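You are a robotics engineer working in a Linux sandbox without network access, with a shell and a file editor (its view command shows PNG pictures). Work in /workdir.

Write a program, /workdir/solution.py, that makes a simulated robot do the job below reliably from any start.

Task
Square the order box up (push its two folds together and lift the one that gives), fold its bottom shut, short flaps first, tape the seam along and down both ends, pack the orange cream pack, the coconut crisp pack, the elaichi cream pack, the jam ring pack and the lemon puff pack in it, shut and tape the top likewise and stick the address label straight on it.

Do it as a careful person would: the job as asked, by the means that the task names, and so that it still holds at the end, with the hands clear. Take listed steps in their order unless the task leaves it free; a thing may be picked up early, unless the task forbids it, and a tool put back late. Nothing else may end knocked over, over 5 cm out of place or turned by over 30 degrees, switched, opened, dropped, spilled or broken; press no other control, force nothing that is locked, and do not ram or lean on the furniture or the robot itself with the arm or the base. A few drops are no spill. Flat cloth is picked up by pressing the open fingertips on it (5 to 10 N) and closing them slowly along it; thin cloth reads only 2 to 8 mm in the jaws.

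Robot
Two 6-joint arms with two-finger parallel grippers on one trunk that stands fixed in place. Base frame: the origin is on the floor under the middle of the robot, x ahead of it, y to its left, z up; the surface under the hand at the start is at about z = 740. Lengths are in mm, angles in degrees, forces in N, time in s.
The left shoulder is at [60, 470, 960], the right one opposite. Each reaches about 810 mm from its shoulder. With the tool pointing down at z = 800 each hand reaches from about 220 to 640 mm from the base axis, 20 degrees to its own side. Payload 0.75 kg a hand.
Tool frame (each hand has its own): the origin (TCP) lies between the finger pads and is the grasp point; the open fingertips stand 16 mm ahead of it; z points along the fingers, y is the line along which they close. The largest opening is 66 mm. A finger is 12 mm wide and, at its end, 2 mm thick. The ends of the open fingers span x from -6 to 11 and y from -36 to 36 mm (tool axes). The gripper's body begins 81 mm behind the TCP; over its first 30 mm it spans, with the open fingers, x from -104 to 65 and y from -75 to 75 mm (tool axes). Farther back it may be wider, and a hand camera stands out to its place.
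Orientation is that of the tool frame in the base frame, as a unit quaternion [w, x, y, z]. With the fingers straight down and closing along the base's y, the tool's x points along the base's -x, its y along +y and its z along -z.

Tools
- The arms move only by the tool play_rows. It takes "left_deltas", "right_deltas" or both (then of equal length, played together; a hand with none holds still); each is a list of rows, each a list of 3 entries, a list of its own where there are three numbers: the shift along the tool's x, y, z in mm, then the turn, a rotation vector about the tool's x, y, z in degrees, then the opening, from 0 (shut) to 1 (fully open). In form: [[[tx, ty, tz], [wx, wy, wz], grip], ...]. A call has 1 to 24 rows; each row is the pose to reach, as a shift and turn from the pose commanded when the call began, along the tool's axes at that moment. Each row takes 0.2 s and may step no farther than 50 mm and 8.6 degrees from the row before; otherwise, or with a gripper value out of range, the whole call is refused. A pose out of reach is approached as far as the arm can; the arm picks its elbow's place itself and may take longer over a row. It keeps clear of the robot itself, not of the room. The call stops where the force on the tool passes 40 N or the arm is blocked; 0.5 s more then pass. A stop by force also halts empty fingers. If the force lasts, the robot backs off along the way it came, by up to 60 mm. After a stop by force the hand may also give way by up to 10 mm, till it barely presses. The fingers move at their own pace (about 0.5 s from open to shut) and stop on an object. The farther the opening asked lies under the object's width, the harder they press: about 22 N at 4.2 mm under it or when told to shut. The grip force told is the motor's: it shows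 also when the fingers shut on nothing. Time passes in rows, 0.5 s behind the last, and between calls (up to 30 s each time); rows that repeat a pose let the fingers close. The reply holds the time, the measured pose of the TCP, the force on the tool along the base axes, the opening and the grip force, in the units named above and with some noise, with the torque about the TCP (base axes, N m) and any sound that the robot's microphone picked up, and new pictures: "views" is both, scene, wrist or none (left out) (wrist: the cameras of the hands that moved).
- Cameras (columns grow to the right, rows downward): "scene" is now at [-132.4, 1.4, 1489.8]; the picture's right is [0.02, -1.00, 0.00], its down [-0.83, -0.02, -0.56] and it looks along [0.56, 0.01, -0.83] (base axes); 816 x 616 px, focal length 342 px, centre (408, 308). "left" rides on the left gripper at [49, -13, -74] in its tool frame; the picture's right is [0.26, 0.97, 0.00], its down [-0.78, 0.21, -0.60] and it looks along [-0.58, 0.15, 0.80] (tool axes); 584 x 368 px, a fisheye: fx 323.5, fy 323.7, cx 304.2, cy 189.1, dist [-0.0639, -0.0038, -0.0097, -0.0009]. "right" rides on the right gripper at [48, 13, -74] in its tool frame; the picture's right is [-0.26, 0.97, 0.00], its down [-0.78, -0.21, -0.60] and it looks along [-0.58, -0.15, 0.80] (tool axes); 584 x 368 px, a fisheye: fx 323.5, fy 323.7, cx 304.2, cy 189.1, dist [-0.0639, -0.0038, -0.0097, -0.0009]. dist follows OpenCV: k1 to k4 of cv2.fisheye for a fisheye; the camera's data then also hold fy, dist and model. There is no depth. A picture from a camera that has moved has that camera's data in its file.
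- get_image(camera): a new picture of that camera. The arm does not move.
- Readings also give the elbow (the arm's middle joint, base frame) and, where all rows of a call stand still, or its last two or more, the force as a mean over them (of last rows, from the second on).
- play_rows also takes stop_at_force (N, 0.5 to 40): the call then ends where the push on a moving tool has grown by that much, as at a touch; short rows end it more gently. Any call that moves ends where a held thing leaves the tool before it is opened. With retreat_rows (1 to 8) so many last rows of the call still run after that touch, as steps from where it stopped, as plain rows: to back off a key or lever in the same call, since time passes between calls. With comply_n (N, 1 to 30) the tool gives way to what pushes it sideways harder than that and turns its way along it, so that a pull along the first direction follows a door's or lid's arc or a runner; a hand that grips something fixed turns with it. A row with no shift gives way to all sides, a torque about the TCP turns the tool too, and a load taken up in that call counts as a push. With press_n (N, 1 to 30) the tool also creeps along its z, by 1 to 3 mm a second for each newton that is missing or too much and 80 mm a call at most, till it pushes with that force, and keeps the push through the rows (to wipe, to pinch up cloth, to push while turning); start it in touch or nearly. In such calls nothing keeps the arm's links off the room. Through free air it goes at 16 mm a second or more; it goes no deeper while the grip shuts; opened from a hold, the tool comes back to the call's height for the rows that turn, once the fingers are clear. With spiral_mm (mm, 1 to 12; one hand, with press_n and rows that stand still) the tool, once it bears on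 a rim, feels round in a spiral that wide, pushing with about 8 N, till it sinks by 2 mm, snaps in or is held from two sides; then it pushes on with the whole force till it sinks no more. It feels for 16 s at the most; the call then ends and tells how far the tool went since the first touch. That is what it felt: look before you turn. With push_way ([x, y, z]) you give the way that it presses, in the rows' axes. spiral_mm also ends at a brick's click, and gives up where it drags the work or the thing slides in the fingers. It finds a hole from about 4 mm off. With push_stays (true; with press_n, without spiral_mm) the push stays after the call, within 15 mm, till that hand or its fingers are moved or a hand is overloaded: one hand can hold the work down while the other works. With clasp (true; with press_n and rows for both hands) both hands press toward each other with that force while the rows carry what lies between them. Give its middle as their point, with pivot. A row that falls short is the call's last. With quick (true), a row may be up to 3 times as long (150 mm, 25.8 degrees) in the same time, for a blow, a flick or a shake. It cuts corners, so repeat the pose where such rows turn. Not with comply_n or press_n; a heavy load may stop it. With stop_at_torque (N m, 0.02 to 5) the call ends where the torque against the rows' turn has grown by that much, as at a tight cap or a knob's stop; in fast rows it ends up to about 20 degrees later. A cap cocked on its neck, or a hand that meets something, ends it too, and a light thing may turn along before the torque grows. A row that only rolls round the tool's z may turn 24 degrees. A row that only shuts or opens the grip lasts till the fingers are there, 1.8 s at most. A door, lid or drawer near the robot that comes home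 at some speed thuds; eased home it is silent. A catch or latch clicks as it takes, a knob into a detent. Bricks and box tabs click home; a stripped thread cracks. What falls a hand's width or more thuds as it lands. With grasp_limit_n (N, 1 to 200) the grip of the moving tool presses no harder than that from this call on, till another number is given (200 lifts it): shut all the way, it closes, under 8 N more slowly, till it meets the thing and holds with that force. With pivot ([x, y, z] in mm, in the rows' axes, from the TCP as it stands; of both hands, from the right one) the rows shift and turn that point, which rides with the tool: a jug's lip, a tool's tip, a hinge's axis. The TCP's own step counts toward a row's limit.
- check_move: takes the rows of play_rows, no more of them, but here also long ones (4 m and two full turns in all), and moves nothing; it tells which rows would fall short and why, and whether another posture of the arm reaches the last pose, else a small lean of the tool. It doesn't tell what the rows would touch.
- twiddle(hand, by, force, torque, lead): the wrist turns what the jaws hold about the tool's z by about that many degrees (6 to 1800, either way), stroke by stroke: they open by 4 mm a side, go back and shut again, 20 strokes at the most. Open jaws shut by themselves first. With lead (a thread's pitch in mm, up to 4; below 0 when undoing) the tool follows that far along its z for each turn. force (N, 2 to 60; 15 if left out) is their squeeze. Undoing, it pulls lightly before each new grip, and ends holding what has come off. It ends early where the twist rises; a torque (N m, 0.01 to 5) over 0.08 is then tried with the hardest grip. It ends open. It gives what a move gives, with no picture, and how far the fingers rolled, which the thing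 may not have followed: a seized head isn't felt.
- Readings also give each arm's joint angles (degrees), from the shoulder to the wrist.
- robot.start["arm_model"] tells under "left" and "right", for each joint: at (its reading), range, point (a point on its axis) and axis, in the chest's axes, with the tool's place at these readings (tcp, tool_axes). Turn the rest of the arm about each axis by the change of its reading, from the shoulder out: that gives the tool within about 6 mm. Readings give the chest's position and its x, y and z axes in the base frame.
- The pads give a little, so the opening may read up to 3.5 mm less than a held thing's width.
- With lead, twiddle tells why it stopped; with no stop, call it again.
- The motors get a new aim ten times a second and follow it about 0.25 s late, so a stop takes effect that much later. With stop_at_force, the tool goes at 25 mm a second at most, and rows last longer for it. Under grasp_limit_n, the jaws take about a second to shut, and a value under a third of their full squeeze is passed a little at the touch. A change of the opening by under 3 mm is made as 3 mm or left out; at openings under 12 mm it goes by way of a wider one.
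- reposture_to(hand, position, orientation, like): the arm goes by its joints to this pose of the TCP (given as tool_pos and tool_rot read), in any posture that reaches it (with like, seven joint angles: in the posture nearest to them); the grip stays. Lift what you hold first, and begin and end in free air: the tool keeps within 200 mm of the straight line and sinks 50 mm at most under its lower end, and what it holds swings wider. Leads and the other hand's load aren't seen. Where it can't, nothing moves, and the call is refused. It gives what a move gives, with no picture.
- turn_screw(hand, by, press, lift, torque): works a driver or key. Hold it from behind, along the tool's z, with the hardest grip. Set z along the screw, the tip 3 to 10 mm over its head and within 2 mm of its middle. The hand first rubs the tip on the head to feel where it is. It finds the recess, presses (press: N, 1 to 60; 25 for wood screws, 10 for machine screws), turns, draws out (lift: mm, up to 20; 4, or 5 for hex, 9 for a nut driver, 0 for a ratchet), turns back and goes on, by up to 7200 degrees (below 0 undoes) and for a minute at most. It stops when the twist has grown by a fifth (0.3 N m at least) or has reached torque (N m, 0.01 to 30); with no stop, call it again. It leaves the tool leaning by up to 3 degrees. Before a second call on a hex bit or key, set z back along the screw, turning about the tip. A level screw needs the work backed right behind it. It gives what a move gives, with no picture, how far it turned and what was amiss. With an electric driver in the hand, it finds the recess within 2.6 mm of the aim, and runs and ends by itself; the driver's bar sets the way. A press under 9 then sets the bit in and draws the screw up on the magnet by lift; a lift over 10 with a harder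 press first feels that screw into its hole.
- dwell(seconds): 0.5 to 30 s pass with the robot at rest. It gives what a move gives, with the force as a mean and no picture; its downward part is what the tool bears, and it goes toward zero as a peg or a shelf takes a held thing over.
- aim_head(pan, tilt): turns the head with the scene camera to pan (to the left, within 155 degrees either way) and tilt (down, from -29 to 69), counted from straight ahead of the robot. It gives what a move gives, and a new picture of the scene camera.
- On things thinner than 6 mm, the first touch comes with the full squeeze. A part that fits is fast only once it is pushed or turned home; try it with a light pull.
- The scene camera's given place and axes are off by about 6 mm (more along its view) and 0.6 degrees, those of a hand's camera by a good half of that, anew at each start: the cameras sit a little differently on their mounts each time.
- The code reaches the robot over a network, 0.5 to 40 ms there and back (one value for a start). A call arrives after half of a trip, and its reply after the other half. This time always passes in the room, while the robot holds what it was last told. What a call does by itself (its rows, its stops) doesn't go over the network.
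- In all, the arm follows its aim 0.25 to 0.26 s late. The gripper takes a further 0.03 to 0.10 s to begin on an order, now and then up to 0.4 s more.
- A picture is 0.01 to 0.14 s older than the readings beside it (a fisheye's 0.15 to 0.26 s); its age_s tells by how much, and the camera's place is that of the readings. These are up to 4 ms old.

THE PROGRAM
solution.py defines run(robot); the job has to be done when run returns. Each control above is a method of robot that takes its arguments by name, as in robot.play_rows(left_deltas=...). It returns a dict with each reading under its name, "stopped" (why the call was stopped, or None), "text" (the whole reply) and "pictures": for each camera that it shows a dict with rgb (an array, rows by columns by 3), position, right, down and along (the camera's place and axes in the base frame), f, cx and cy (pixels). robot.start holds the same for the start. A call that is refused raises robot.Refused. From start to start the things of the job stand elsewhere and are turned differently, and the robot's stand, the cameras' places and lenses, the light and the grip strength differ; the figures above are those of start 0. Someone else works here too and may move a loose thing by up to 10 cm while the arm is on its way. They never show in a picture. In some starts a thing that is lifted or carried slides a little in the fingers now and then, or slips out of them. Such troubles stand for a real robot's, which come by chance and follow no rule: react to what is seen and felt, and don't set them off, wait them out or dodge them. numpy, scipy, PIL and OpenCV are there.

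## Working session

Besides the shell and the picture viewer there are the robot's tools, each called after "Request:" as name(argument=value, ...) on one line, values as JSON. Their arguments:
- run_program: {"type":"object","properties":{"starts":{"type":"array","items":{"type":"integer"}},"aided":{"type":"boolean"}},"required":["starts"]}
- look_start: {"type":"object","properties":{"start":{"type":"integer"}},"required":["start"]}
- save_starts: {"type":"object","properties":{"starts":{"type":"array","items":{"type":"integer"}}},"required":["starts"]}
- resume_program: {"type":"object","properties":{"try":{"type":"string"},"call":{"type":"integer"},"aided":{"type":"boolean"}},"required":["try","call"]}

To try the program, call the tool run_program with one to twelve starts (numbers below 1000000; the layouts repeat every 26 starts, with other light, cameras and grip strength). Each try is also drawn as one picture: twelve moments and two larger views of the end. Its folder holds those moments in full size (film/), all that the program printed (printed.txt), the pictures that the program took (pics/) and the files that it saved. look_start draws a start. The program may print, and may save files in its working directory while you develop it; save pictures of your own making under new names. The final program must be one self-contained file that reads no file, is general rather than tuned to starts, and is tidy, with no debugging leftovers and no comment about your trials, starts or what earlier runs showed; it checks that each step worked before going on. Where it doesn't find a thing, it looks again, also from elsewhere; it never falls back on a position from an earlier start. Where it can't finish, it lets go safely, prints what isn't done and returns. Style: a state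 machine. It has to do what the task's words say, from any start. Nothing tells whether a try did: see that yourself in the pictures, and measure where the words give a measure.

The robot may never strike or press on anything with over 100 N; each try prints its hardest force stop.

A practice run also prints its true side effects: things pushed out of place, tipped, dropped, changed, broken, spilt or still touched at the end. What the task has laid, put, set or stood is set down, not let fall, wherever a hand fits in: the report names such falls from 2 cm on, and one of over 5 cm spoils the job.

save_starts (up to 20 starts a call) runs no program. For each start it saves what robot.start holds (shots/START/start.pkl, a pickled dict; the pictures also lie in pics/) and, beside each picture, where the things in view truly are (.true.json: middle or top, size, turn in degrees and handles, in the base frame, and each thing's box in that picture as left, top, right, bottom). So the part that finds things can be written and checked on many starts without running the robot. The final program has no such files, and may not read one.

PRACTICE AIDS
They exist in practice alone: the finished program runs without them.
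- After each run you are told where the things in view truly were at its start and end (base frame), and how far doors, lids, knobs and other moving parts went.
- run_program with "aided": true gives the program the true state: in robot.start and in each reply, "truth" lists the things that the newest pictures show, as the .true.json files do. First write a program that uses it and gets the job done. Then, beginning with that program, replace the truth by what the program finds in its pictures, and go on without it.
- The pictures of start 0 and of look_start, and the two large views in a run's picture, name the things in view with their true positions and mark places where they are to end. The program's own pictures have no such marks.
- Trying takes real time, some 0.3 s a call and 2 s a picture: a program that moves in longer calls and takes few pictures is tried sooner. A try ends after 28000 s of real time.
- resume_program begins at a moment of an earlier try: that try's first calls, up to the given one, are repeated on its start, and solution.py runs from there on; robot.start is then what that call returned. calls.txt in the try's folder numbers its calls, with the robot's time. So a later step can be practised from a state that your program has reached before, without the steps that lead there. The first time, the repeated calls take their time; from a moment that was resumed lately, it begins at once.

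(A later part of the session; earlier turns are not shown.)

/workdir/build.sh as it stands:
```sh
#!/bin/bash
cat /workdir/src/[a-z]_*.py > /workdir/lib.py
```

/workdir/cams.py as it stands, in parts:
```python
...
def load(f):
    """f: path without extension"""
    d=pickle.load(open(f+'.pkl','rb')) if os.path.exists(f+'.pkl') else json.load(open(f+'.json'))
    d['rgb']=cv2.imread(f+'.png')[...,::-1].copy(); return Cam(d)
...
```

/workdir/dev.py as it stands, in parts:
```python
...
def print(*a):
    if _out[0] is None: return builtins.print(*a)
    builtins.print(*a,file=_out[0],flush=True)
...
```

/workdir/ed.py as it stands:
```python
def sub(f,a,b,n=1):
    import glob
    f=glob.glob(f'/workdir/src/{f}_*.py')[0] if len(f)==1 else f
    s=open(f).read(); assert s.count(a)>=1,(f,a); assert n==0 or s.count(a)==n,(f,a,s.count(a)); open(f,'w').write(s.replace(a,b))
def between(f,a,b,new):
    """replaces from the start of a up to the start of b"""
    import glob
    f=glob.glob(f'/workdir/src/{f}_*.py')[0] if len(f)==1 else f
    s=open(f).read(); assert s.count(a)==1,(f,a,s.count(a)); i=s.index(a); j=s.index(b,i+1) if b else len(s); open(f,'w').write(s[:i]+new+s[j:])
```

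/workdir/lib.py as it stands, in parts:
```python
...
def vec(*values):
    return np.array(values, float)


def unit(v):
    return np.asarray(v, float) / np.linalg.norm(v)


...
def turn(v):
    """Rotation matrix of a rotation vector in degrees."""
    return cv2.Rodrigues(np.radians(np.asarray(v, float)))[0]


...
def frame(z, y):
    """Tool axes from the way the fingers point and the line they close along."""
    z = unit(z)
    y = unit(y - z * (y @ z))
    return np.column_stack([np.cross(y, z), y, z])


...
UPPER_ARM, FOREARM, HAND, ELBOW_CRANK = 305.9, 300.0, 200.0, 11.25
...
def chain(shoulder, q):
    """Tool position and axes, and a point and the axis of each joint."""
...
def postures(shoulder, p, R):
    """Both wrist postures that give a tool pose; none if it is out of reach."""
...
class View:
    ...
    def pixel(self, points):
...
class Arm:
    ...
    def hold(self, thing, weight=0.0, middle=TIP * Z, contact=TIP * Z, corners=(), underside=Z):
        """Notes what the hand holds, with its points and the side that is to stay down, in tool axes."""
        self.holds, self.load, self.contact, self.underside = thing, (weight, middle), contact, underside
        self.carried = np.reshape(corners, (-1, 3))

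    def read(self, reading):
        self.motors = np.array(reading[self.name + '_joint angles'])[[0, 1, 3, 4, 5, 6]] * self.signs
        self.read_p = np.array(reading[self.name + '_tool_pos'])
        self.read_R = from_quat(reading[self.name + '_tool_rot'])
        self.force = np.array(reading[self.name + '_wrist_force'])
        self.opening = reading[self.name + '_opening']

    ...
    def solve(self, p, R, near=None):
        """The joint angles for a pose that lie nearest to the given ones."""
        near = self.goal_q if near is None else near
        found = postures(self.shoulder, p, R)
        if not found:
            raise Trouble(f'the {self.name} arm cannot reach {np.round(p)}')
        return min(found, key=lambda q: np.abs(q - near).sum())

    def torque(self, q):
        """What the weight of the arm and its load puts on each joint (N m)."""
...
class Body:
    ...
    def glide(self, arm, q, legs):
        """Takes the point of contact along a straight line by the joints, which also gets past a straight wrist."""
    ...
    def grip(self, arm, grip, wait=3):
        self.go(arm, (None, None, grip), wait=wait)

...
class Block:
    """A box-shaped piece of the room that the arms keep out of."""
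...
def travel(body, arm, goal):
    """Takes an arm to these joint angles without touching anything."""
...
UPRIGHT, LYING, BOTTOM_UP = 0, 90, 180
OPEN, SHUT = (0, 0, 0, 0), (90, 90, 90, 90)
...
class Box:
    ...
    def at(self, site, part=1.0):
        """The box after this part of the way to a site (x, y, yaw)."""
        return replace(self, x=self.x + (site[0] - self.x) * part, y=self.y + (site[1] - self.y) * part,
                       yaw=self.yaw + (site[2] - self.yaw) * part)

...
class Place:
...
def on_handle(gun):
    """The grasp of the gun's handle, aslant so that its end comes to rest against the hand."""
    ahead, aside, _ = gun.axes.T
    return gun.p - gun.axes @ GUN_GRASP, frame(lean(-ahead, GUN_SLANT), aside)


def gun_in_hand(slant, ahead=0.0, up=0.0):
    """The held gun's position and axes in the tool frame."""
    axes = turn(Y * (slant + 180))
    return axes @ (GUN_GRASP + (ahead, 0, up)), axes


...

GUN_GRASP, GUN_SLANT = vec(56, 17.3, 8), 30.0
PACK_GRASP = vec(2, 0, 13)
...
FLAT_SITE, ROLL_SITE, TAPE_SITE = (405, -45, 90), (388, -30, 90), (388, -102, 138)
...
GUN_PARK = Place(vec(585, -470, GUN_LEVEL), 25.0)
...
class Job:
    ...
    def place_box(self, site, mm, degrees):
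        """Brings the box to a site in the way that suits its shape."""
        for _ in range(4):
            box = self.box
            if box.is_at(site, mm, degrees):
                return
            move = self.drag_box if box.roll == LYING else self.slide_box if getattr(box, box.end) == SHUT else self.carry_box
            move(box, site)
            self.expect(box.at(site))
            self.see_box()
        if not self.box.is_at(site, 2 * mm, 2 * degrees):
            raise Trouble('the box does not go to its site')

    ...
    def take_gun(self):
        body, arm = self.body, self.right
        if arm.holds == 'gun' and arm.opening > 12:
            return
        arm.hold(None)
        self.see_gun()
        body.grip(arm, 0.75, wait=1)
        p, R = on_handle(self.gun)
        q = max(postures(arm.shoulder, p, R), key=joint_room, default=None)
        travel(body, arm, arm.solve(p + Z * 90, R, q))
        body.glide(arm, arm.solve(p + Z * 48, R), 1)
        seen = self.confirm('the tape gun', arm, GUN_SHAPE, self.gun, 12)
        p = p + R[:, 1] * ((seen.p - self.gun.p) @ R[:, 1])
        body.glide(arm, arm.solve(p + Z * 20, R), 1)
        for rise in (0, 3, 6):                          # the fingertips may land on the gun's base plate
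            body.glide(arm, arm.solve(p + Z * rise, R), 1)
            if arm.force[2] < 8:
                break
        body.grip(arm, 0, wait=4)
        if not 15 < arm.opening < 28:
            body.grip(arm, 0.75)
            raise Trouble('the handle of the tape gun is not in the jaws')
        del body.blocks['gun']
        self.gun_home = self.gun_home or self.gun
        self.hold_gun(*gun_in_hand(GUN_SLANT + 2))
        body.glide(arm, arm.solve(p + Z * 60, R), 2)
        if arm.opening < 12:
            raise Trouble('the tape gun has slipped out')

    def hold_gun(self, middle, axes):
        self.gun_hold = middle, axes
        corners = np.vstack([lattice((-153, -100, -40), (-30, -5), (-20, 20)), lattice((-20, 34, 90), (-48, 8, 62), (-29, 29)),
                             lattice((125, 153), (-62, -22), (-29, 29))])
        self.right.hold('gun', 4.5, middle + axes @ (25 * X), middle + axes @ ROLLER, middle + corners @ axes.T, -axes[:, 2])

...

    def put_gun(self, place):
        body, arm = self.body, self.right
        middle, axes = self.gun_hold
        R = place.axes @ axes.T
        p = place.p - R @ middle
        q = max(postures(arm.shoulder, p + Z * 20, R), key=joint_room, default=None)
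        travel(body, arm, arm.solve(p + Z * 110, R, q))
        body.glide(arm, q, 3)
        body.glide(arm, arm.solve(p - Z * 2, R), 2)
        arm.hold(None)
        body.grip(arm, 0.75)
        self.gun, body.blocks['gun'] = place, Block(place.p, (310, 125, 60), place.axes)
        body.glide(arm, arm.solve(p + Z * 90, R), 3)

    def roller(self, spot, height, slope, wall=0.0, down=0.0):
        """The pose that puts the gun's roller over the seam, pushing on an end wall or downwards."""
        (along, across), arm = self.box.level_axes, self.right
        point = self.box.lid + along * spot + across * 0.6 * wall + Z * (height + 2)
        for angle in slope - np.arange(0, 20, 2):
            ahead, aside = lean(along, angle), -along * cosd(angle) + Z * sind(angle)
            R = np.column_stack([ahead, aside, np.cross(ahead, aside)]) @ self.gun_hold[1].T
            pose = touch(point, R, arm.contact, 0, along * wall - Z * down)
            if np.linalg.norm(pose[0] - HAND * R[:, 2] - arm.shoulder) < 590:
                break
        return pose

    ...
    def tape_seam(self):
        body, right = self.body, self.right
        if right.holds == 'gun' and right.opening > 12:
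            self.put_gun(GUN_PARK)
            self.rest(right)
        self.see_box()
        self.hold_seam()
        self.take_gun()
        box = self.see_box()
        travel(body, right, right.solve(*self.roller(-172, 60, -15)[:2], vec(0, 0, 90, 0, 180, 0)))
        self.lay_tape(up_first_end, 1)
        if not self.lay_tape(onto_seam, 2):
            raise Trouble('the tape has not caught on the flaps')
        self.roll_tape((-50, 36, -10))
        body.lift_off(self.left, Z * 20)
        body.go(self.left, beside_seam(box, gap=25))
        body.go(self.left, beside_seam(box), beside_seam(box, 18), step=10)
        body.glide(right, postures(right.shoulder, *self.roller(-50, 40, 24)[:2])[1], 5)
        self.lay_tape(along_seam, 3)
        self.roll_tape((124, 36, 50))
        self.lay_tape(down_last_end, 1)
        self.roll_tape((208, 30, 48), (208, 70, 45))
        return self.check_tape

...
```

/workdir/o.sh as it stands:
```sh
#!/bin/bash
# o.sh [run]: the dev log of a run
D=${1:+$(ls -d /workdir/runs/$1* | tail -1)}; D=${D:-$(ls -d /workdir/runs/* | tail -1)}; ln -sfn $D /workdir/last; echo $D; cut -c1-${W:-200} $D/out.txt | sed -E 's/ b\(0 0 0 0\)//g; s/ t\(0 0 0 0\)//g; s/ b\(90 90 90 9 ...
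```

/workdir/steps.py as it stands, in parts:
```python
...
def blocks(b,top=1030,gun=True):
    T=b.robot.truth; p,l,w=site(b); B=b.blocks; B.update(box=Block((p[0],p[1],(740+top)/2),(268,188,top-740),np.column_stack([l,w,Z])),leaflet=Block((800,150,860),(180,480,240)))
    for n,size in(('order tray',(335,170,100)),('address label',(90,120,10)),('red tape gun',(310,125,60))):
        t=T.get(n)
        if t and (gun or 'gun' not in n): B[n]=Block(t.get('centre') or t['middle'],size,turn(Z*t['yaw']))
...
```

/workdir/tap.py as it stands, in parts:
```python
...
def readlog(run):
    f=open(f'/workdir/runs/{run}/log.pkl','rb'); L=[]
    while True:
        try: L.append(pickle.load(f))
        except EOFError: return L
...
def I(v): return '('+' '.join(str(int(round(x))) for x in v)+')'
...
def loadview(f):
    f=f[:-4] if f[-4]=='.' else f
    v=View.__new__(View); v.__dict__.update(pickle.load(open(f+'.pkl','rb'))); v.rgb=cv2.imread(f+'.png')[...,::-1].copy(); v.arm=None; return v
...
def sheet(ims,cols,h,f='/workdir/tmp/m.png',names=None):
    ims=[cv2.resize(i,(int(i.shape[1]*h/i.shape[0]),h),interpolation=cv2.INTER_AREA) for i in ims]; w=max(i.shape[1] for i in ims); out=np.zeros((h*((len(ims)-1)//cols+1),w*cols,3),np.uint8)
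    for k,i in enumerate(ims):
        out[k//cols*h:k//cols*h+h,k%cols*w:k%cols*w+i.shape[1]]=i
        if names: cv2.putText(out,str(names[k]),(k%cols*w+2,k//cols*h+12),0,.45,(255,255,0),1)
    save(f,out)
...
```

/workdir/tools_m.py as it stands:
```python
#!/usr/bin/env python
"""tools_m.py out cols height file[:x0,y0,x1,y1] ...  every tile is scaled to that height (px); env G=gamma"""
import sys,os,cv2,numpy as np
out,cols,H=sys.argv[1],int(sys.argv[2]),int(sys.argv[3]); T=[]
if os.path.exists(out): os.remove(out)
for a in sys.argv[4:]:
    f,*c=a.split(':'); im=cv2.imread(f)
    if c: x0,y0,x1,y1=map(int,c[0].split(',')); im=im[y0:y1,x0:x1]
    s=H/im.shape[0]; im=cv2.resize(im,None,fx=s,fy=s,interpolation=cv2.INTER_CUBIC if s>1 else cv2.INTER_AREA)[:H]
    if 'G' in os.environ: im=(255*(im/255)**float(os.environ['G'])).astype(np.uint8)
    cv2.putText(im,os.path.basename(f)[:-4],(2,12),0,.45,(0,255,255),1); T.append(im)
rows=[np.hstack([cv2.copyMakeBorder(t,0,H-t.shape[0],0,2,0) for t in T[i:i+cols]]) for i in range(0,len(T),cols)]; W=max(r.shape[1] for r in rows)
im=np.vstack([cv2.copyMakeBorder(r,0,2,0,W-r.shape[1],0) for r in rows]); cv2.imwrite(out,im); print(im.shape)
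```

```bash
cd /workdir; ls runs/082_start3/film | tr '\n' ' '; python - <<'E'
from tap import *
import glob
ims=[]
for s in (3,7):
    f=sorted(glob.glob(f'/workdir/runs/082_start{s}/p/*_scene.pkl'))[-1]; v=loadview(f); b=v.box
    u=v.pixel(b.lid).astype(int); ims.append(cv2.resize(v.rgb[u[1]-75:u[1]+85,u[0]-110:u[0]+110],None,fx=3,fy=3,interpolation=cv2.INTER_CUBIC))
sheet(ims,2,480)
E
for s in 0 2 19; do ./o.sh 082_start$s | grep -v see_pack | tail -32 | cut -c1-170; done
```

```text
00_0s.png 01_271s.png 02_608s.png 03_748s.png 04_871s.png 05_934s.png 06_1059s.png 07_1150s.png 08_1264s.png 09_1300s.png 10_1336s.png 11_1413s.png     245 see_flaps [390.5 -102.5 yaw138.0 r180 s90 b(0 87 0 84)] T[389.0 -101.9 yaw137.9 r180 s90 b(0 87 0 89)]
    265 see_box [402.1 -94.9 yaw146.3 r180 s90 B] c0.17 T[402.1 -96.8 yaw145.8 r180 s92 B t(1 0 0 0)]
== 265 tape_seam try0 t=455 real=392 [402.1 -96.8 yaw145.8 r180 s92 B t(1 0 0 0)]
    267 see_box [402.1 -94.6 yaw146.3 r180 s90 B] c0.17 T[402.1 -96.8 yaw145.8 r180 s92 B t(1 0 0 0)]
    269 see_gun (586 -470 768) 24.0 T?
      275 fit tape (589 -467 768) 24 share 0.42 off (4 1 0)
    282 see_box [402.1 -94.9 yaw146.3 r180 s90 B] c0.16 T[401.6 -97.5 yaw145.7 r180 s92 B t(0 0 -1 0)]
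  !! at tape_seam:1732/solve:233
  !! 282 tape_seam: the right arm cannot reach [ 662. -259. 1149.]
== 284 tape_seam try1 t=477 real=414 [401.6 -97.5 yaw145.7 r180 s92 B t(0 0 -1 0)]
    299 see_box [401.0 -95.4 yaw146.3 r180 s90 B] c0.17 T[401.5 -97.7 yaw145.8 r180 s92 B t(2 0 -1 0)]
    301 see_gun (588 -469 768) 24.5 T?
      307 fit tape (592 -466 768) 26 share 0.41 off (4 1 0)
    314 see_box [402.0 -95.1 yaw146.6 r180 s90 B] c0.17 T[401.1 -97.9 yaw145.7 r180 s92 B t(0 0 -1 0)]
  !! at tape_seam:1732/solve:233
  !! 314 tape_seam: the right arm cannot reach [ 663. -258. 1149.]
== 315 tape_seam try2 t=509 real=441 [401.7 -97.8 yaw145.8 r180 s92 B t(0 0 -1 0)]
    317 see_box [401.6 -95.8 yaw146.3 r180 s90 B] c0.16 T[401.7 -97.8 yaw145.8 r180 s92 B t(0 0 -1 0)]
    319 see_gun (504 -501 768) 36.8 T(497 -506 769) yaw37.0 tilt0
      324 fit tape (506 -496 768) 38 share 0.41 off (5 3 0)
    332 see_box [402.8 -96.1 yaw146.0 r180 s90 B] c0.17 T[401.7 -98.1 yaw145.8 r180 s92 b(88 90 87 90) t(0 0 -1 0)]
  !! at tape_seam:1732/solve:233
  !! 332 tape_seam: the right arm cannot reach [ 662. -261. 1149.]
== 334 tape_seam try3 t=528 real=459 [401.8 -98.1 yaw145.8 r180 s92 b(88 90 87 90) t(0 0 -1 0)]
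    349 see_box [402.2 -96.1 yaw146.1 r180 s90 B] c0.17 T[401.8 -98.3 yaw145.7 r180 s92 b(86 90 85 90) t(2 0 -1 0)]
    351 see_gun (590 -469 768) 23.8 T?
      357 fit tape (592 -466 768) 25 share 0.41 off (3 1 0)
    364 see_box [402.4 -95.5 yaw146.3 r180 s90 B] c0.16 T[401.8 -98.4 yaw145.6 r180 s92 b(86 90 85 90) t(0 0 -1 0)]
  !! at tape_seam:1732/solve:233
  !! 364 the right arm cannot reach [ 663. -259. 1149.]
HALT 364
END 366 t=560 real=486
    165 see_box [415.8 -32.0 yaw91.0 r90 s90] c0.20 T[416.8 -29.3 yaw90.8 r90 s90] tilt0
    186 see_box [385.6 -30.7 yaw90.3 r180 s90] c0.19 T[386.7 -26.6 yaw90.6 r180 s89]
== 186 present_box try0 t=295 real=269 [386.7 -26.6 yaw90.6 r180 s89]
    188 see_box [385.6 -30.7 yaw90.3 r180 s90] c0.19 T[386.7 -26.6 yaw90.6 r180 s89]
    206 see_box [384.3 -111.3 yaw138.6 r180 s90] c0.18 T[386.3 -108.0 yaw138.4 r180 s90 b(1 -1 0 1)]
== 206 shut_flaps try0 t=325 real=292 [386.3 -108.0 yaw138.4 r180 s90 b(1 -1 0 1)]
    208 see_box [384.1 -111.1 yaw138.7 r180 s90] c0.18 T[386.3 -108.0 yaw138.4 r180 s90 b(1 -1 0 1)]
    208 see_flaps [383.9 -111.6 yaw138.7 r180 s90 b(3 0 -3 0)] T[386.3 -108.0 yaw138.4 r180 s90 b(1 -1 0 1)]
    231 see_box [384.9 -110.2 yaw138.3 r180 s90 b(0 88 0 88)] c0.22 T[386.7 -106.8 yaw138.6 r180 s89 b(1 88 0 89)]
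    231 see_flaps [384.7 -109.9 yaw138.3 r180 s90 b(0 87 0 87)] T[386.7 -106.8 yaw138.6 r180 s89 b(1 87 0 89)]
    251 see_box [396.1 -101.0 yaw145.8 r180 s90 B] c0.17 T[400.4 -100.4 yaw146.0 r180 s92 B]
== 251 tape_seam try0 t=439 real=384 [400.4 -100.4 yaw146.0 r180 s92 B]
    253 see_box [395.9 -100.6 yaw146.0 r180 s90 B] c0.17 T[400.3 -100.4 yaw145.9 r180 s92 B]
    255 see_gun (586 -464 768) 24.5 T?
      261 fit tape (583 -468 768) 24 share 0.38 off (-5 -3 0)
    268 see_box [396.1 -100.3 yaw146.1 r180 s90 B] c0.16 T[400.0 -100.5 yaw146.0 r180 s92 B]
  !! at tape_seam:1732/travel:639/swing:332
  !! 270 tape_seam: the right arm was stopped on its way
== 272 tape_seam try1 t=464 real=406 [400.1 -100.8 yaw145.9 r180 s92 B t(0 0 -1 0)]
    274 see_box [394.9 -101.3 yaw145.9 r180 s90 B] c0.17 T[400.2 -100.6 yaw145.9 r180 s92 b(90 90 89 90) t(2 0 -1 0)]
  !! at tape_seam:1730/take_gun:1436/see_gun:1320/seek:1299
  !! 285 tape_seam: the tape gun is not to be seen
== 287 tape_seam try2 t=477 real=419 [400.0 -100.7 yaw146.0 r180 s92 b(88 90 87 90) t(0 0 -1 0)]
    289 see_box [395.4 -101.3 yaw146.0 r180 s90 B] c0.17 T[400.0 -100.7 yaw146.0 r180 s92 b(88 90 87 90) t(0 0 -1 0)]
  !! at tape_seam:1730/take_gun:1436/see_gun:1320/seek:1299
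  !! 300 tape_seam: the tape gun is not to be seen
== 302 tape_seam try3 t=491 real=431 [400.1 -100.9 yaw146.0 r180 s92 b(87 90 86 90) t(2 0 -1 0)]
    304 see_box [395.4 -101.5 yaw146.0 r180 s90 B] c0.17 T[400.1 -100.9 yaw146.0 r180 s92 b(87 90 86 90) t(2 0 -1 0)]
  !! at tape_seam:1730/take_gun:1436/see_gun:1320/seek:1299
  !! 315 the tape gun is not to be seen
HALT 315
END 317 t=504 real=442
    256 see_gun (589 -471 768) 24.0 T?
      262 fit tape (594 -467 768) 25 share 0.41 off (6 2 0)
    269 see_box [401.5 -101.6 yaw144.6 r180 s90 B] c0.15 T[401.5 -104.5 yaw144.9 r180 s92 B]
    275 roll_tape (-172, 34, -15) rips 0  R(613 -241 1154) push(0 0 2) o22 TR(-176 -5 30) box(401 -105 145)
    277 see_gun_in_hand (609 -250 1095) slant34.0 (-53 17 22) (-170 -3 33) TR(-174 -4 31) box(401 -105 145)
    285 roll_tape (-152, 34, -10) rips 3  R(587 -221 1165) push(0 0 0) o22 TR(-173 -11 29) box(399 -107 144)
    286 roll_tape (-118, 30, -10) rips 0  R(559 -201 1155) push(1 1 1) o22 TR(-139 -8 20) box(399 -107 144)
    288 see_gun_in_hand (558 -215 1098) slant32.0 (-52 17 22) (-118 9 29) TR(-139 -8 20) box(398 -107 144)
    298 roll_tape (-50, 36, -10) rips 2  R(499 -161 1172) push(2 1 -1) o21 TR(-54 -12 38) box(396 -108 144)
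    299 roll_tape (-50, 36, -10) rips 0  R(499 -161 1172) push(1 0 -2) o21 TR(-54 -12 38) box(396 -108 144)
    308 roll_tape (-55, 30, 24) rips 0  R(410 -97 1160) push(-3 -2 5) o21 TR(-55 -9 23) box(397 -106 144)
    310 see_gun_in_hand (430 -133 1115) slant33.0 (-57 17 15) (-50 7 25) TR(-54 -9 22) box(397 -106 144)
    323 roll_tape (124, 34, 50) rips 6 SNAP R(205 61 1126) push(0 0 3) o21 TR(120 -12 33) box(397 -106 144)
    324 roll_tape (124, 36, 50) rips 0  R(205 61 1128) push(0 0 3) o21 TR(121 -11 36) box(397 -106 144)
    325 roll_tape (172, 24, 60) rips 0  R(146 103 1093) push(0 -2 1) o21 TR(166 -12 29) box(397 -106 144)
    331 roll_tape (180, 0, 58) rips 2 SNAP R(142 104 1071) push(1 1 3) o21 TR(198 1 -22) box(398 -106 144)
    333 roll_tape (208, 70, 45) rips 0 SNAP R(145 101 1171) push(1 1 2) o21 TR(228 3 54) box(398 -106 144)
== 333 check_tape try0 t=554 real=478 [397.5 -105.8 yaw143.7 r180 s92 B]
REFUSED reposture_to it found no way there; nothing moved (-5 -4 0 106 39 29 -65)
  !! at check_tape:1753/put_gun:1487/glide:344/swing:332
  !! 347 check_tape: the right arm was stopped on its way
== 352 check_tape try1 t=580 real=495 [397.3 -105.6 yaw143.9 r180 s90 B]
  !! at check_tape:1753/put_gun:1487/glide:344/swing:332
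  !! 360 check_tape: the right arm was stopped on its way
== 365 check_tape try2 t=597 real=504 [397.3 -105.6 yaw143.9 r180 s90 B]
  !! at check_tape:1753/put_gun:1487/glide:344/swing:332
  !! 373 check_tape: the right arm was stopped on its way
== 378 check_tape try3 t=614 real=515 [397.3 -105.6 yaw143.9 r180 s90 B]
  !! at check_tape:1753/put_gun:1489/grip:390/go:384/move:365/_play:379
  !! 388 stopped in row 1 (right hand): the force on the tool passed its limit at 40 N (the readings are from after the stop); the commanded pose is now the measured one
HALT 388
END 390 t=624 real=521
```

View /workdir/tmp/m.png

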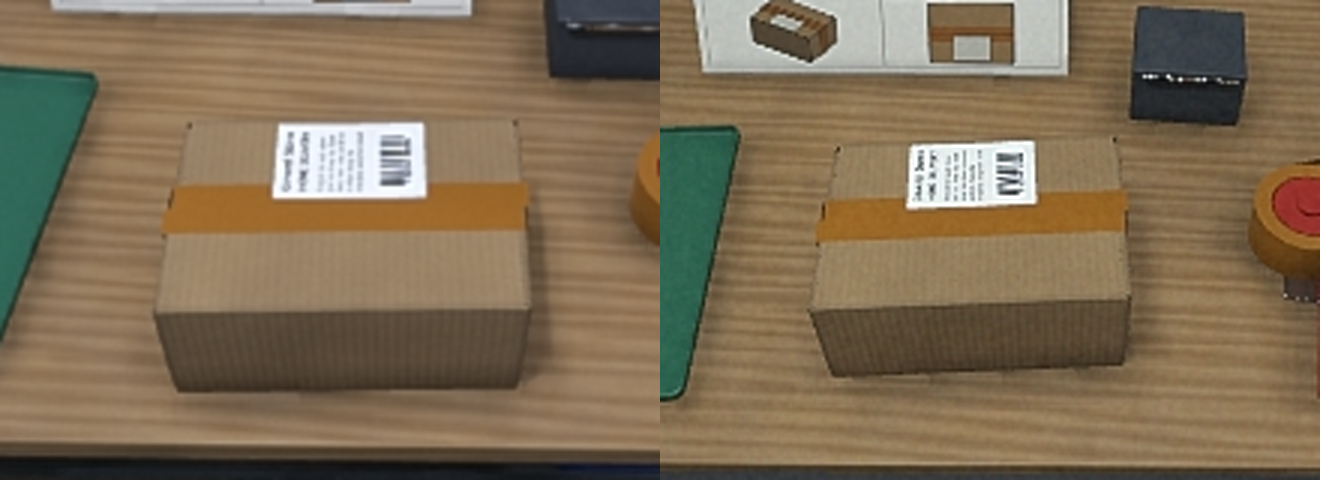

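```bash
cd /workdir && for r in 081_start2 082_start0 082_start2 082_start3 082_start7 082_start19; do echo $r; grep -E "fold_bottom_flaps|shut_flaps:[0-9]+ " runs/$r/calls.log | grep -v -E "swing|look|approach" | sed -E 's/ t\(0 0 0 0\)//g; s/ F\([^)]*\)//g; s/^([0-9]+) [^ ]*\/([a-z_]+:[0-9]+) /\1 /' | sed -n '5,8p' | cut -c1-210; done; for r in 082_start3 082_start7; do  grep -E "fold_top_flaps|shut_flaps:[0-9]+ " runs/$r/calls.log | grep -v -E "swing|look|approach" | sed -E 's/ b\(90 90 90 90\)//g; s/ F\([^)]*\)//g; s/^([0-9]+) [^ ]*\/([a-z_]+:[0-9]+) /\1 /' | tail -10 | cut -c1-210; done
```

```text
081_start2
243 L(326 -41 962) lag(8 4 -5) push(-4 2 -3) o48 | R(350 -116 959) lag(-8 3 -4) push(1 -3 -3) o0   [398.7 -101.2 yaw144.2 r180 s92 b(87 90 84 90)]
244 L(324 -43 954) lag(9 5 -5) push(-3 1 -3) o48 | R(351 -116 956) lag(-7 4 -2) push(1 -3 -5) o0   [399.6 -100.3 yaw144.4 r180 s92 b(90 90 88 90)]
246 shut_flaps:1608 L(323 -43 952) lag(8 5 -7) push(-3 2 -10) o48   [399.1 -100.5 yaw144.4 r180 s92 b(90 90 90 90)]
702 shut_flaps:1608 L(295 -82 862) lag(5 1 -7) push(-5 9 -7) o48   [338.3 -126.9 yaw149.3 r0 s92 b(90 90 90 90) t(90 90 90 90)]
082_start0
257 L(337 -35 963) lag(10 5 -4) push(-4 2 -4) o48 | R(360 -111 959) lag(-8 4 -4) push(2 -1 -4) o0   [402.6 -96.3 yaw145.7 r180 s92 b(88 90 86 90)]
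258 L(335 -37 955) lag(10 6 -3) push(-2 0 -5) o48 | R(361 -111 956) lag(-7 4 -2) push(2 -1 -6) o0   [403.3 -95.8 yaw145.7 r180 s92 b(90 90 90 90)]
260 shut_flaps:1633 L(335 -37 955) lag(10 6 -3) push(-3 0 -13) o48   [403.2 -95.7 yaw145.8 r180 s92 b(90 90 90 90)]
082_start2
243 L(329 -43 962) lag(8 5 -4) push(-3 0 -4) o48 | R(354 -119 959) lag(-8 4 -4) push(1 -3 -3) o0   [400.5 -100.3 yaw146.0 r180 s92 b(87 90 84 90)]
244 L(327 -46 953) lag(8 5 -5) push(-3 1 -4) o48 | R(355 -119 956) lag(-7 4 -3) push(1 -3 -5) o0   [400.6 -99.7 yaw145.8 r180 s92 b(90 90 89 90)]
246 shut_flaps:1633 L(327 -46 952) lag(8 5 -7) push(-3 2 -10) o48   [400.8 -99.7 yaw145.8 r180 s92 b(90 90 90 90)]
082_start3
244 L(331 -39 962) lag(9 5 -5) push(-3 1 -4) o48 | R(356 -115 959) lag(-7 3 -4) push(2 -2 -4) o0   [399.7 -93.7 yaw147.4 r180 s92 b(87 90 85 90)]
245 L(329 -41 953) lag(10 6 -5) push(-4 2 -3) o48 | R(356 -114 957) lag(-7 4 -2) push(2 -2 -6) o0   [400.1 -92.8 yaw147.4 r180 s92 b(90 90 89 90)]
247 shut_flaps:1633 L(329 -41 952) lag(10 6 -7) push(-3 2 -11) o48   [400.1 -92.8 yaw147.4 r180 s92 b(90 90 90 90)]
663 shut_flaps:1633 L(324 -49 865) lag(1 -3 -4) push(-4 9 -8) o48   [385.3 -114.0 yaw145.1 r0 s92 b(90 90 90 90) t(88 90 90 90)]
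082_start7
258 L(340 -34 963) lag(13 7 -3) push(-4 0 -5) o48 | R(361 -113 959) lag(-7 3 -5) push(1 -2 -3) o0   [404.0 -94.9 yaw145.4 r180 s92 b(88 90 85 90)]
259 L(338 -36 955) lag(14 8 -4) push(-3 -1 -5) o48 | R(362 -112 957) lag(-6 4 -1) push(1 -1 -7) o0   [404.6 -93.8 yaw145.5 r180 s92 b(90 90 90 90)]
261 shut_flaps:1633 L(338 -36 955) lag(14 8 -4) push(-3 -1 -13) o48   [404.6 -93.8 yaw145.5 r180 s92 b(90 90 90 90)]
765 shut_flaps:1633 L(322 -55 866) lag(2 -2 -4) push(-5 9 -9) o48   [380.8 -123.6 yaw144.7 r0 s92 b(90 90 90 90) t(90 90 90 90)]
082_start19
244 L(339 -40 962) lag(13 7 -4) push(-5 2 -3) o48 | R(358 -119 958) lag(-8 3 -5) push(2 -1 -4) o0   [402.6 -103.5 yaw144.9 r180 s92 b(90 90 87 90)]
245 L(338 -42 955) lag(14 8 -3) push(-3 0 -5) o48 | R(359 -118 957) lag(-8 3 -1) push(4 2 -8) o0   [403.1 -102.5 yaw144.8 r180 s92 b(90 90 90 90)]
247 shut_flaps:1633 L(338 -43 955) lag(14 8 -4) push(-4 1 -12) o48   [403.2 -102.6 yaw144.8 r180 s92 b(90 90 90 90)]
643 L(301 -28 968) lag(1 -1 0) push(-2 4 1) o33   [390.6 -103.2 yaw139.6 r0 s92 t(0 88 0 95)]
644 L(301 -28 968) lag(1 -1 0) push(-1 2 1) o47   [390.6 -103.2 yaw139.6 r0 s92 t(0 88 0 95)]
651 L(391 25 930) lag(-1 -1 3) push(1 -1 -3) o47   [390.6 -103.4 yaw139.6 r0 s92 t(0 88 0 95)]
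652 L(362 -11 929) lag(-5 -3 0) push(-2 -2 -1) o48   [386.7 -117.6 yaw145.7 r0 s92 t(8 88 0 95)]
653 R(501 -217 974) lag(1 -1 1) push(0 0 0) o0   [386.0 -119.3 yaw146.2 r0 s92 t(8 88 0 88)]
654 R(501 -217 974) lag(1 -1 1) push(-1 0 0) o0   [385.8 -119.6 yaw146.5 r0 s92 t(8 88 0 88)]
659 R(286 -181 926) lag(-1 0 -1) push(-1 -2 2) o0   [385.0 -121.0 yaw147.1 r0 s92 t(8 88 3 88)]
660 R(313 -152 923) lag(-1 -2 -2) push(5 6 -2) o0   [386.6 -117.9 yaw145.8 r0 s92 t(9 88 31 88)]
661 L(332 -52 882) lag(9 -7 13) push(-7 11 -9) o49 | R(359 -112 867) lag(-9 6 -2) push(0 -5 -3) o0   [386.0 -115.5 yaw145.5 r0 s92 t(69 90 90 90)]
663 shut_flaps:1633 L(324 -49 865) lag(1 -3 -4) push(-4 9 -8) o48   [385.3 -114.0 yaw145.1 r0 s92 t(88 90 90 90)]
745 L(297 -34 967) lag(0 0 -1) push(-1 2 1) o33   [385.7 -113.1 yaw139.7 r0 s92 t(0 88 1 95)]
746 L(297 -34 966) lag(0 0 -1) push(-1 2 2) o47   [385.7 -113.1 yaw139.6 r0 s92 t(0 88 1 95)]
753 L(387 17 930) lag(-2 -2 2) push(1 0 -2) o47   [385.7 -113.5 yaw139.6 r0 s92 t(0 88 1 95)]
754 L(359 -18 929) lag(-5 -3 0) push(-2 -1 -1) o48   [381.9 -127.9 yaw145.8 r0 s92 t(8 88 1 95)]
755 R(497 -223 973) lag(0 -1 0) push(1 1 0) o0   [381.0 -129.7 yaw146.5 r0 s92 t(8 88 1 88)]
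756 R(497 -223 974) lag(0 -1 0) push(1 1 1) o0   [380.6 -130.2 yaw146.6 r0 s92 t(8 88 1 88)]
761 R(284 -188 929) lag(0 -1 2) push(3 4 -4) o0   [380.1 -131.4 yaw147.1 r0 s92 t(8 88 5 88)]
762 R(310 -158 922) lag(-1 -2 -3) push(3 3 1) o0   [381.9 -127.7 yaw145.4 r0 s92 t(9 88 32 88)]
763 L(328 -59 880) lag(8 -7 11) push(-6 10 -8) o49 | R(355 -119 867) lag(-9 5 -2) push(2 -2 -5) o0   [381.1 -125.0 yaw144.9 r0 s92 t(74 90 90 90)]
765 shut_flaps:1633 L(322 -55 866) lag(2 -2 -4) push(-5 9 -9) o48   [380.8 -123.6 yaw144.7 r0 s92 t(90 90 90 90)]
```

```bash
cd /workdir && cat > gunlog.py <<'E'
import sys
from tap import *
run,a,b=sys.argv[1],int(sys.argv[2]),int(sys.argv[3]); key=sys.argv[4] if len(sys.argv)>4 else 'gun'; h=sys.argv[5] if len(sys.argv)>5 else 'right'
for e in readlog(run):
    if a<=e['n']<=b and e['name']!='get_image':
        r=e['r']; g=[t for t in r.get('truth',[]) if key in t['name']]
        print(e['n'],e['name'][:6],I(r[h+'_tool_pos']),'F',I(r[h+'_wrist_force']),'o',r[h+'_opening'],'q',I(np.array(r[h+'_joint angles'])[[0,1,3,4,5,6]]),(r.get('stopped') or '')[:70],r.get('heard') or '',*[f"{I(t.get('centre') or t['middle'])} y{t['yaw']:.0f} t{t['tilt']:.0f}" for t in g])
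E
python gunlog.py 082_start2 262 276; python gunlog.py 082_start19 333 352; python gunlog.py 082_start19 384 390; ./tools_m.py tmp/m.png 2 420 runs/082_start2/p/274_scene.png:300,150,816,520 runs/082_start19/p/390_scene.png:300,150,816,520
```

```text
262 repost (546 -511 785) F (-2 0 1) o 49.8 q (-12 31 109 52 21 -79)   (589 -468 769) y25 t0
263 repost (547 -512 765) F (-1 0 2) o 49.8 q (-12 34 108 57 20 -84)   (589 -468 769) y25 t0
264 play_r (549 -513 766) F (-2 0 2) o 21.8 q (-12 34 108 58 19 -84)   (589 -467 769) y24 t0
265 repost (545 -512 792) F (4 0 -6) o 21.8 q (-12 30 109 50 22 -76)   (586 -465 788) y24 t7
266 repost (547 -511 825) F (0 1 -7) o 21.8 q (-12 26 108 43 26 -69)   (588 -465 821) y25 t7
267 dwell (547 -512 825) F (1 1 -7) o 21.8 q (-12 26 108 43 26 -69)   (588 -465 821) y25 t7
269 repost (598 -461 914) F (0 0 -7) o 21.8 q (-8 23 96 45 38 -15)   (652 -448 913) y-7 t33
270 repost (621 -406 1024) F (2 0 1) o 0.0 q (-5 20 84 47 49 37) stopped (right hand): the held thing left the tool; the commanded pose 
271 repost (453 -456 1081) F (3 -1 1) o 0.0 q (-10 -5 97 25 74 12)  
272 repost (260 -514 1100) F (2 0 0) o 0.0 q (-15 -30 110 2 98 -13)  
273 dwell (259 -515 1100) F (2 -1 0) o 0.0 q (-15 -30 110 2 98 -13)  
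275 dwell (258 -515 1099) F (1 0 1) o 0.0 q (-15 -30 110 2 98 -13)  
333 play_r (141 102 1175) F (-2 2 -5) o 21.3 q (100 27 54 115 -75 29)   (178 57 1136) y-39 t87
334 play_r (142 101 1177) F (0 2 -5) o 21.3 q (100 27 54 115 -75 29)   (179 57 1138) y-39 t87
335 repost (142 101 1178) F (0 2 -4) o 21.3 q (100 27 54 115 -75 29)   (180 57 1139) y-39 t87
336 repost (142 101 1179) F (-1 2 -4) o 21.3 q (100 27 54 115 -75 29)   (180 57 1139) y-39 t87
337 repost (142 101 1179) F (0 2 -5) o 21.3 q (100 27 54 115 -75 29)   (180 57 1139) y-39 t88
338 repost (435 13 1244) F (2 6 -3) o 21.3 q (64 17 71 90 -40 -2)   (486 -40 1257) y-35 t86
339 repost (582 -189 1209) F (4 2 -4) o 21.3 q (30 7 89 65 -6 -35)   (616 -205 1267) y-17 t58
340 repost (595 -323 1152) F (4 2 -4) o 21.1 q (12 2 98 52 12 -51)   (629 -309 1204) y13 t42
341 repost (551 -454 1084) F (4 0 -4) o 21.1 q (-5 -3 106 39 29 -67)   (587 -415 1117) y30 t30
342 repost (534 -504 849) F (0 0 -3) o 21.1 q (-12 21 110 39 29 -65)   (587 -473 865) y20 t2
343 repost (535 -504 819) F (0 -2 -3) o 21.1 q (-12 25 111 47 27 -74)   (588 -473 835) y20 t1
344 repost (534 -504 790) F (0 0 -2) o 21.1 q (-12 29 111 55 24 -83)   (588 -474 806) y20 t2
345 repost (536 -505 763) F (-2 1 -2) o 21.1 q (-12 34 111 62 21 -92)   (589 -475 777) y20 t2
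346 repost (538 -504 757) F (-12 0 11) o 21.1 q (-12 35 110 66 21 -96)   (591 -474 773) y20 t3
347 repost (540 -504 757) F (0 0 6) o 21.1 q (-12 35 110 69 21 -98) stopped (right hand): the force on the tool passed its limit at 40 N (  (593 -475 773) y20 t3
348 play_r (540 -504 757) F (-1 0 2) o 21.1 q (-12 35 110 68 21 -98)   (593 -475 773) y20 t3
349 repost (540 -504 757) F (0 0 3) o 21.1 q (-12 35 110 68 21 -98)   (593 -475 773) y20 t3
350 play_r (531 -516 1011) F (1 0 -6) o 21.1 q (-13 6 99 24 50 -47)   (582 -481 1029) y21 t4
351 repost (400 -514 1054) F (3 0 -4) o 21.1 q (-13 -11 105 10 75 -27)   (457 -481 1053) y14 t16
352 repost (256 -526 1095) F (2 0 -4) o 21.1 q (-13 -29 111 -3 98 -8)   (316 -509 1073) y-6 t33
384 repost (536 -503 764) F (-3 0 1) o 22.5 q (-12 33 111 62 21 -91)   (583 -466 772) y28 t7
385 repost (540 -503 758) F (-4 0 5) o 21.8 q (-12 35 110 67 21 -95)   (589 -469 769) y27 t0
386 repost (546 -503 758) F (-8 0 19) o 21.8 q (-12 35 110 70 20 -99)   (594 -469 769) y27 t0
387 play_r (548 -512 757) F (1 -1 0) o 47.9 q (-12 36 109 71 20 -99) stopped in row 1 (right hand): the force on the tool passed its limit   (595 -471 769) y29 t0
388 repost (546 -505 757) F (-6 1 5) o 29.5 q (-12 36 110 71 20 -100)   (595 -471 769) y29 t0
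389 dwell (546 -506 757) F (-6 2 6) o 29.5 q (-12 36 110 71 20 -99)   (595 -471 769) y29 t0
(422, 1176, 3)
```

View /workdir/tmp/m.png

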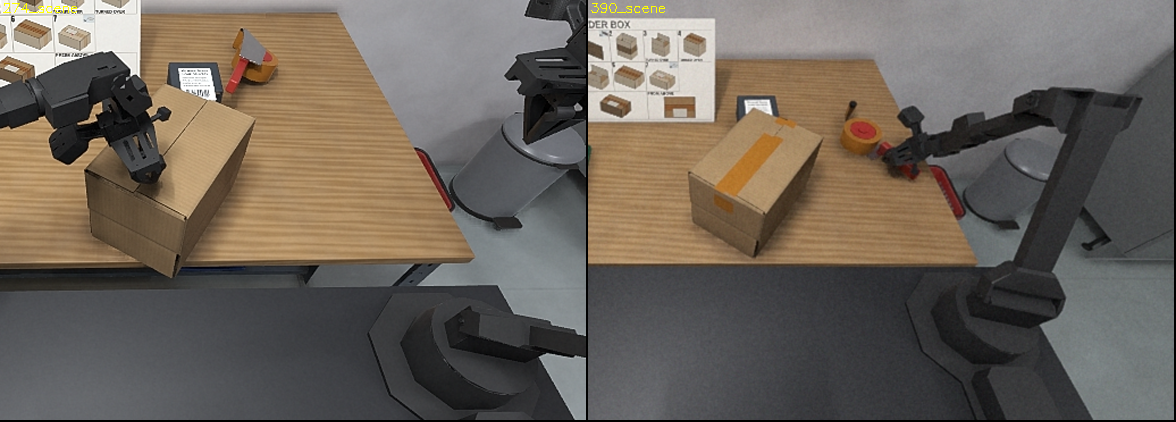

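```bash
cd /workdir && cat > inhand.py <<'E'
import sys,glob
from tap import *
def series(run):
    L=readlog(run); snaps=sorted(glob.glob(f'/workdir/runs/{run}/snap/*.pkl'),key=lambda f:int(f.split('/')[-1][:-4])); job=pickle.load(open(snaps[1],'rb'))[0]; a=job.right; out=[]
    for e in L:
        r=e['r']
        if 'right_tool_pos' not in r or e['n']<2: continue
        g=[t for t in r.get('truth',[]) if 'gun' in t['name']]
        if g and 15<r['right_opening']<28:
            a.read(r); p,R=a.pose; c=np.array(g[0]['centre']); h=np.array(g[0]['handles'][0]); d=unit(c-h)@R; m=(c-p)@R
            if np.linalg.norm(m)<110: out.append((e['n'],e['name'][:4],m,np.degrees(np.arctan2(d[2],-d[0])),np.degrees(np.arcsin(d[1]))-10.7,r['right_opening'],r['right_finger_force'],g[0]['tilt'],r['time']))
    return out
if __name__=='__main__':
    for run in sys.argv[1:]:
        S=series(run); print(run); last=None; s=''
        for n,nm,m,sl,yw,o,f,t,tm in S:
            if last is None or n-last[0]>6 or abs(sl-last[1])>2.2 or abs(yw-last[2])>2.5 or np.linalg.norm(m-last[3])>5:
                s+=('\n' if last and n-prev>6 else ' ')+f'{n}{I(m)}s{sl:.0f}y{yw:.0f}t{t:.0f}'; last=(n,sl,yw,m)
            else: last=(n,)+last[1:]
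            prev=n
        print(s,f'F{f}')
E
python inhand.py 082_start2 081_start2 082_start19 082_start3 082_start7
```

```text
082_start2
 85(-55 19 21)s30y-0t0 86(-53 19 26)s35y-1t6 95(-55 18 23)s33y-1t1
264(-51 18 21)s30y-0t0 265(-50 18 28)s37y-0t7 F22.5
081_start2
 85(-57 18 20)s30y-1t0 86(-55 18 24)s34y-1t5
264(-57 18 20)s30y-1t0 265(-55 18 25)s36y-0t6 269(-49 21 29)s37y-1t43 271(-46 15 31)s37y-1t93 279(-43 30 30)s39y12t92 282(-46 21 35)s42y5t96 295(-49 18 34)s40y2t90 310(-48 22 32)s39y6t89 316(-51 18 33)s38y3t90 323(-54 15 31)s36y0t94 332(-51 18 33)s36y0t88 333(-55 21 34)s36y0t57 338(-59 18 35)s37y-0t3
720(-58 16 20)s30y-2t0 721(-57 18 25)s35y-1t5 725(-53 21 26)s35y-1t39 727(-48 16 27)s35y-1t93 733(-49 19 26)s35y2t91 734(-46 31 25)s36y12t90 737(-48 23 32)s40y5t95 765(-51 21 30)s38y4t87 767(-50 23 30)s39y7t88 771(-53 19 32)s39y3t89 777(-56 15 29)s36y1t94 779(-55 17 33)s40y3t96 788(-54 23 33)s41y4t54 791(-53 20 40)s51y4t14 794(-55 22 36)s46y4t7 795(-57 22 34)s44y4t4 796(-58 22 31)s40y5t1 F22.5
082_start19
 86(-43 16 20)s30y-1t0 87(-42 17 26)s37y0t7 95(-40 18 26)s34y0t2
265(-45 18 19)s30y2t0 266(-44 18 23)s35y1t5 271(-52 15 23)s35y1t64 273(-52 23 21)s35y1t90 281(-51 29 21)s35y9t91 284(-53 26 22)s35y5t91 296(-51 30 21)s36y10t90 298(-58 22 22)s34y0t92 314(-56 23 22)s35y3t87 328(-60 12 20)s32y-7t88 339(-57 7 22)s32y-6t58 341(-54 12 24)s33y-5t30 352(-59 10 24)s32y-5t33 355(-54 12 25)s33y-5t3 366(-59 11 24)s33y-5t33 369(-54 13 24)s33y-4t2
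383(-39 26 38)s46y7t13 384(-48 21 29)s34y3t7 F25.1
082_start3
 84(-53 21 19)s30y0t0 85(-52 20 23)s34y0t4
265(-53 21 21)s30y0t0 266(-51 21 26)s35y1t5 270(-43 23 35)s39y0t33 272(-40 17 36)s39y-1t88 281(-40 23 34)s39y9t91 284(-44 16 37)s39y1t91 314(-44 16 31)s39y2t90 324(-45 14 29)s38y-2t90 335(-44 21 35)s39y-1t53 337(-49 20 37)s39y-1t28 341(-35 21 49)s38y0t0
681(-53 21 21)s30y0t0 682(-52 21 25)s35y1t5 686(-46 22 26)s35y-0t41 688(-47 15 27)s35y-0t93 695(-45 24 25)s35y9t90 698(-46 21 27)s35y6t90 703(-46 20 29)s38y5t91 710(-44 29 26)s37y12t87 711(-50 19 28)s36y3t90 719(-51 14 27)s34y-3t88 721(-53 11 23)s31y-6t87 728(-55 17 24)s34y-5t35
755(-53 21 21)s30y0t0 756(-52 21 25)s35y-0t5 760(-46 22 26)s36y-0t41 762(-47 16 27)s35y-1t93 769(-45 24 25)s35y9t90 772(-46 19 31)s40y4t94 799(-47 18 27)s38y3t89 803(-46 20 26)s38y6t90 807(-47 18 24)s38y3t90 819(-50 14 23)s37y1t92 823(-46 18 24)s37y1t75 824(-49 23 27)s37y1t36 826(-55 21 28)s37y2t4
922(-52 21 21)s30y1t0 923(-51 21 26)s36y0t6 932(-48 20 22)s33y0t0 F30.8
082_start7
 84(-49 19 17)s30y-0t0 85(-48 19 20)s34y-0t4
279(-49 19 18)s30y-1t0 280(-48 20 23)s35y-0t5 285(-46 15 23)s35y-1t63 287(-52 14 24)s34y-1t89 295(-49 23 24)s35y8t92 299(-50 20 25)s35y6t91 310(-49 23 24)s36y9t91 312(-51 21 25)s35y6t93 319(-52 20 21)s32y4t107 331(-51 22 23)s35y6t89 335(-53 20 23)s34y1t89 341(-54 14 22)s33y-4t89 348(-54 11 22)s33y-7t89 362(-55 16 24)s34y-6t27 368(-55 15 21)s31y-6t2
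410(-51 19 18)s30y-1t0 411(-50 20 22)s34y-0t4 416(-50 13 23)s34y-1t78 436(-55 12 22)s32y-2t103 447(-51 17 21)s34y3t89 450(-49 20 19)s32y5t89 454(-51 17 20)s32y0t91 460(-52 15 19)s31y-3t91 472(-51 18 21)s34y-3t41
783(-48 21 18)s30y0t0 784(-48 20 22)s35y-0t5 789(-47 14 24)s35y-1t77 797(-49 23 24)s35y9t91 800(-50 20 24)s35y6t90 812(-48 26 22)s34y12t89 813(-55 17 24)s33y1t92 820(-57 11 23)s31y-4t89 823(-57 9 22)s30y-6t89 842(-52 16 21)s33y1t88 847(-49 20 20)s34y4t89 849(-52 17 22)s34y1t90 855(-53 15 19)s32y-3t89 869(-53 17 23)s34y-5t1
964(-49 20 18)s30y0t0 965(-48 20 23)s35y-0t5 975(-47 19 19)s32y-1t0 F33.0
```

```bash
cd /workdir && python - <<'E'
from ed import *
between('h',"        body.glide(arm, arm.solve(p + Z * 20, R), 1)\n        for rise","        body.grip(arm, 0, wait=4)\n        if not 15","""        for height in (24, 6, 3, 0.5, -2):              # as deep as the table and the gun's base plate allow
            body.glide(arm, arm.solve(p + Z * height, R), 1)
            if arm.force[2] > 7:
                body.glide(arm, arm.solve(p + Z * (height + 1.5), R), 1)
                break
""")
sub('g',"vec(56, 17.3, 8), 30.0","vec(54, 17.3, 10), 30.0")
between('h',"    def put_gun(","    def roller(",'''    def put_gun(self, place):
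        body, arm = self.body, self.right
        p, R = on_handle(place)
        q = max(postures(arm.shoulder, p + Z * 25, R), key=joint_room, default=None)
        travel(body, arm, arm.solve(p + Z * 120, R, q))
        body.glide(arm, q, 3)
        for height in (14, 8, 5, 3):
            body.glide(arm, arm.solve(p + Z * height, R), 1)
            if arm.force[2] > 5:
                break
        arm.hold(None)
        self.gun, body.blocks['gun'] = place, Block(place.p, (310, 125, 60), place.axes)
        body.grip(arm, 0.75)
        body.glide(arm, arm.solve(p + Z * 90, R), 3)

    def hang_gun(self):
        """Turns the gun roller down in such a way that its handle does not slide sideways off the hand."""
        arm, down = self.right, vec(0, 0, 90, 0, 90, 0)
        for yaw in (self.gun.yaw, self.box.yaw - 270):
            travel(self.body, arm, arm.solve(vec(520, -440, 960), turn(Z * yaw) @ frame(-Z, Y), down))
        travel(self.body, arm, arm.solve(*self.roller(-165, 50, -15)[:2], down))

''')
sub('h',"""        travel(body, right, right.solve(*self.roller(-172, 60, -15)[:2], vec(0, 0, 90, 0, 180, 0)))
""","""        self.hang_gun()
""")
sub('h',"move = self.drag_box if box.roll == LYING else self.slide_box if getattr(box, box.end) == SHUT else self.carry_box","move = self.drag_box if box.roll == LYING else self.carry_box if max(getattr(box, box.end)) < 45 else self.slide_box")
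E
./build.sh; cat > tmp/t1.py <<'E'
from tap import *
job=pickle.load(open('runs/082_start2/snap/251.pkl','rb'))[0]; a=job.right; job.box=job.box.at(TAPE_SITE)
job.hold_gun(*gun_in_hand(35)); down=vec(0,0,90,0,90,0)
p,R=on_handle(GUN_PARK); q0=max(postures(a.shoulder,p+Z*60,R),key=joint_room)
Q=[q0]+[a.solve(vec(520,-440,960),turn(Z*y)@frame(-Z,Y),down) for y in(25,138-270)]+[a.solve(*job.roller(-165,50,-15)[:2],down)]
def show(Q):
  for q1,q2 in zip(Q,Q[1:]):
    print(I(q1),I(q2),' '.join(I(100*(-Z)@chain(a.shoulder,q)[1]@job.gun_hold[1]) for q in np.linspace(q1,q2,5)),f'{a.torque(q2)[1]:.1f}')
show(Q); print('old'); show([Q[0],Q[-1]])
qe=postures(a.shoulder,*job.roller(208,70,45)[:2])[1]; print('back'); show([qe,a.solve(p+Z*120,R,q0)])
for h in(-25,0,25):
    p1,R1=on_handle(Place(vec(440,-270,768),h)); print('home',h); show([max(postures(a.shoulder,p1+Z*60,R1),key=joint_room),a.solve(p+Z*120,R,q0)])
print('window: first-end wrist distance / last-end distance, torque')
for yaw in(126,132,138,144,150):
    s=''
    for x,y in((388,-102),(368,-102),(408,-102),(388,-122),(388,-82)):
        job.box=job.box.at((x,y,yaw)); W=[];T=[]
        for st in(up_first_end,onto_seam,along_seam,down_last_end):
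            P=[job.roller(*k) for k in st(8)]; W.append(max(np.linalg.norm(p-HAND*R[:,2]-a.shoulder) for p,R,*_ in P))
            T.append(max([a.torque(q)[1] for p,R,*_ in P for q in postures(a.shoulder,p,R)[:1]] or [99]))
        s+=f' | {W[0]:.0f} {max(W[2:]):.0f} {T[0]:.1f} {max(T[2:]):.1f}'
    print(yaw,s)
E
PYTHONPATH=. python tmp/t1.py
```

```text
Traceback (most recent call last):
  File "/workdir/tmp/t1.py", line 1, in <module>
    from tap import *
  File "/workdir/tap.py", line 4, in <module>
    from lib import *
  File "/workdir/lib.py", line 6, in <module>
    import cv2
ModuleNotFoundError: No module named 'cv2'
```

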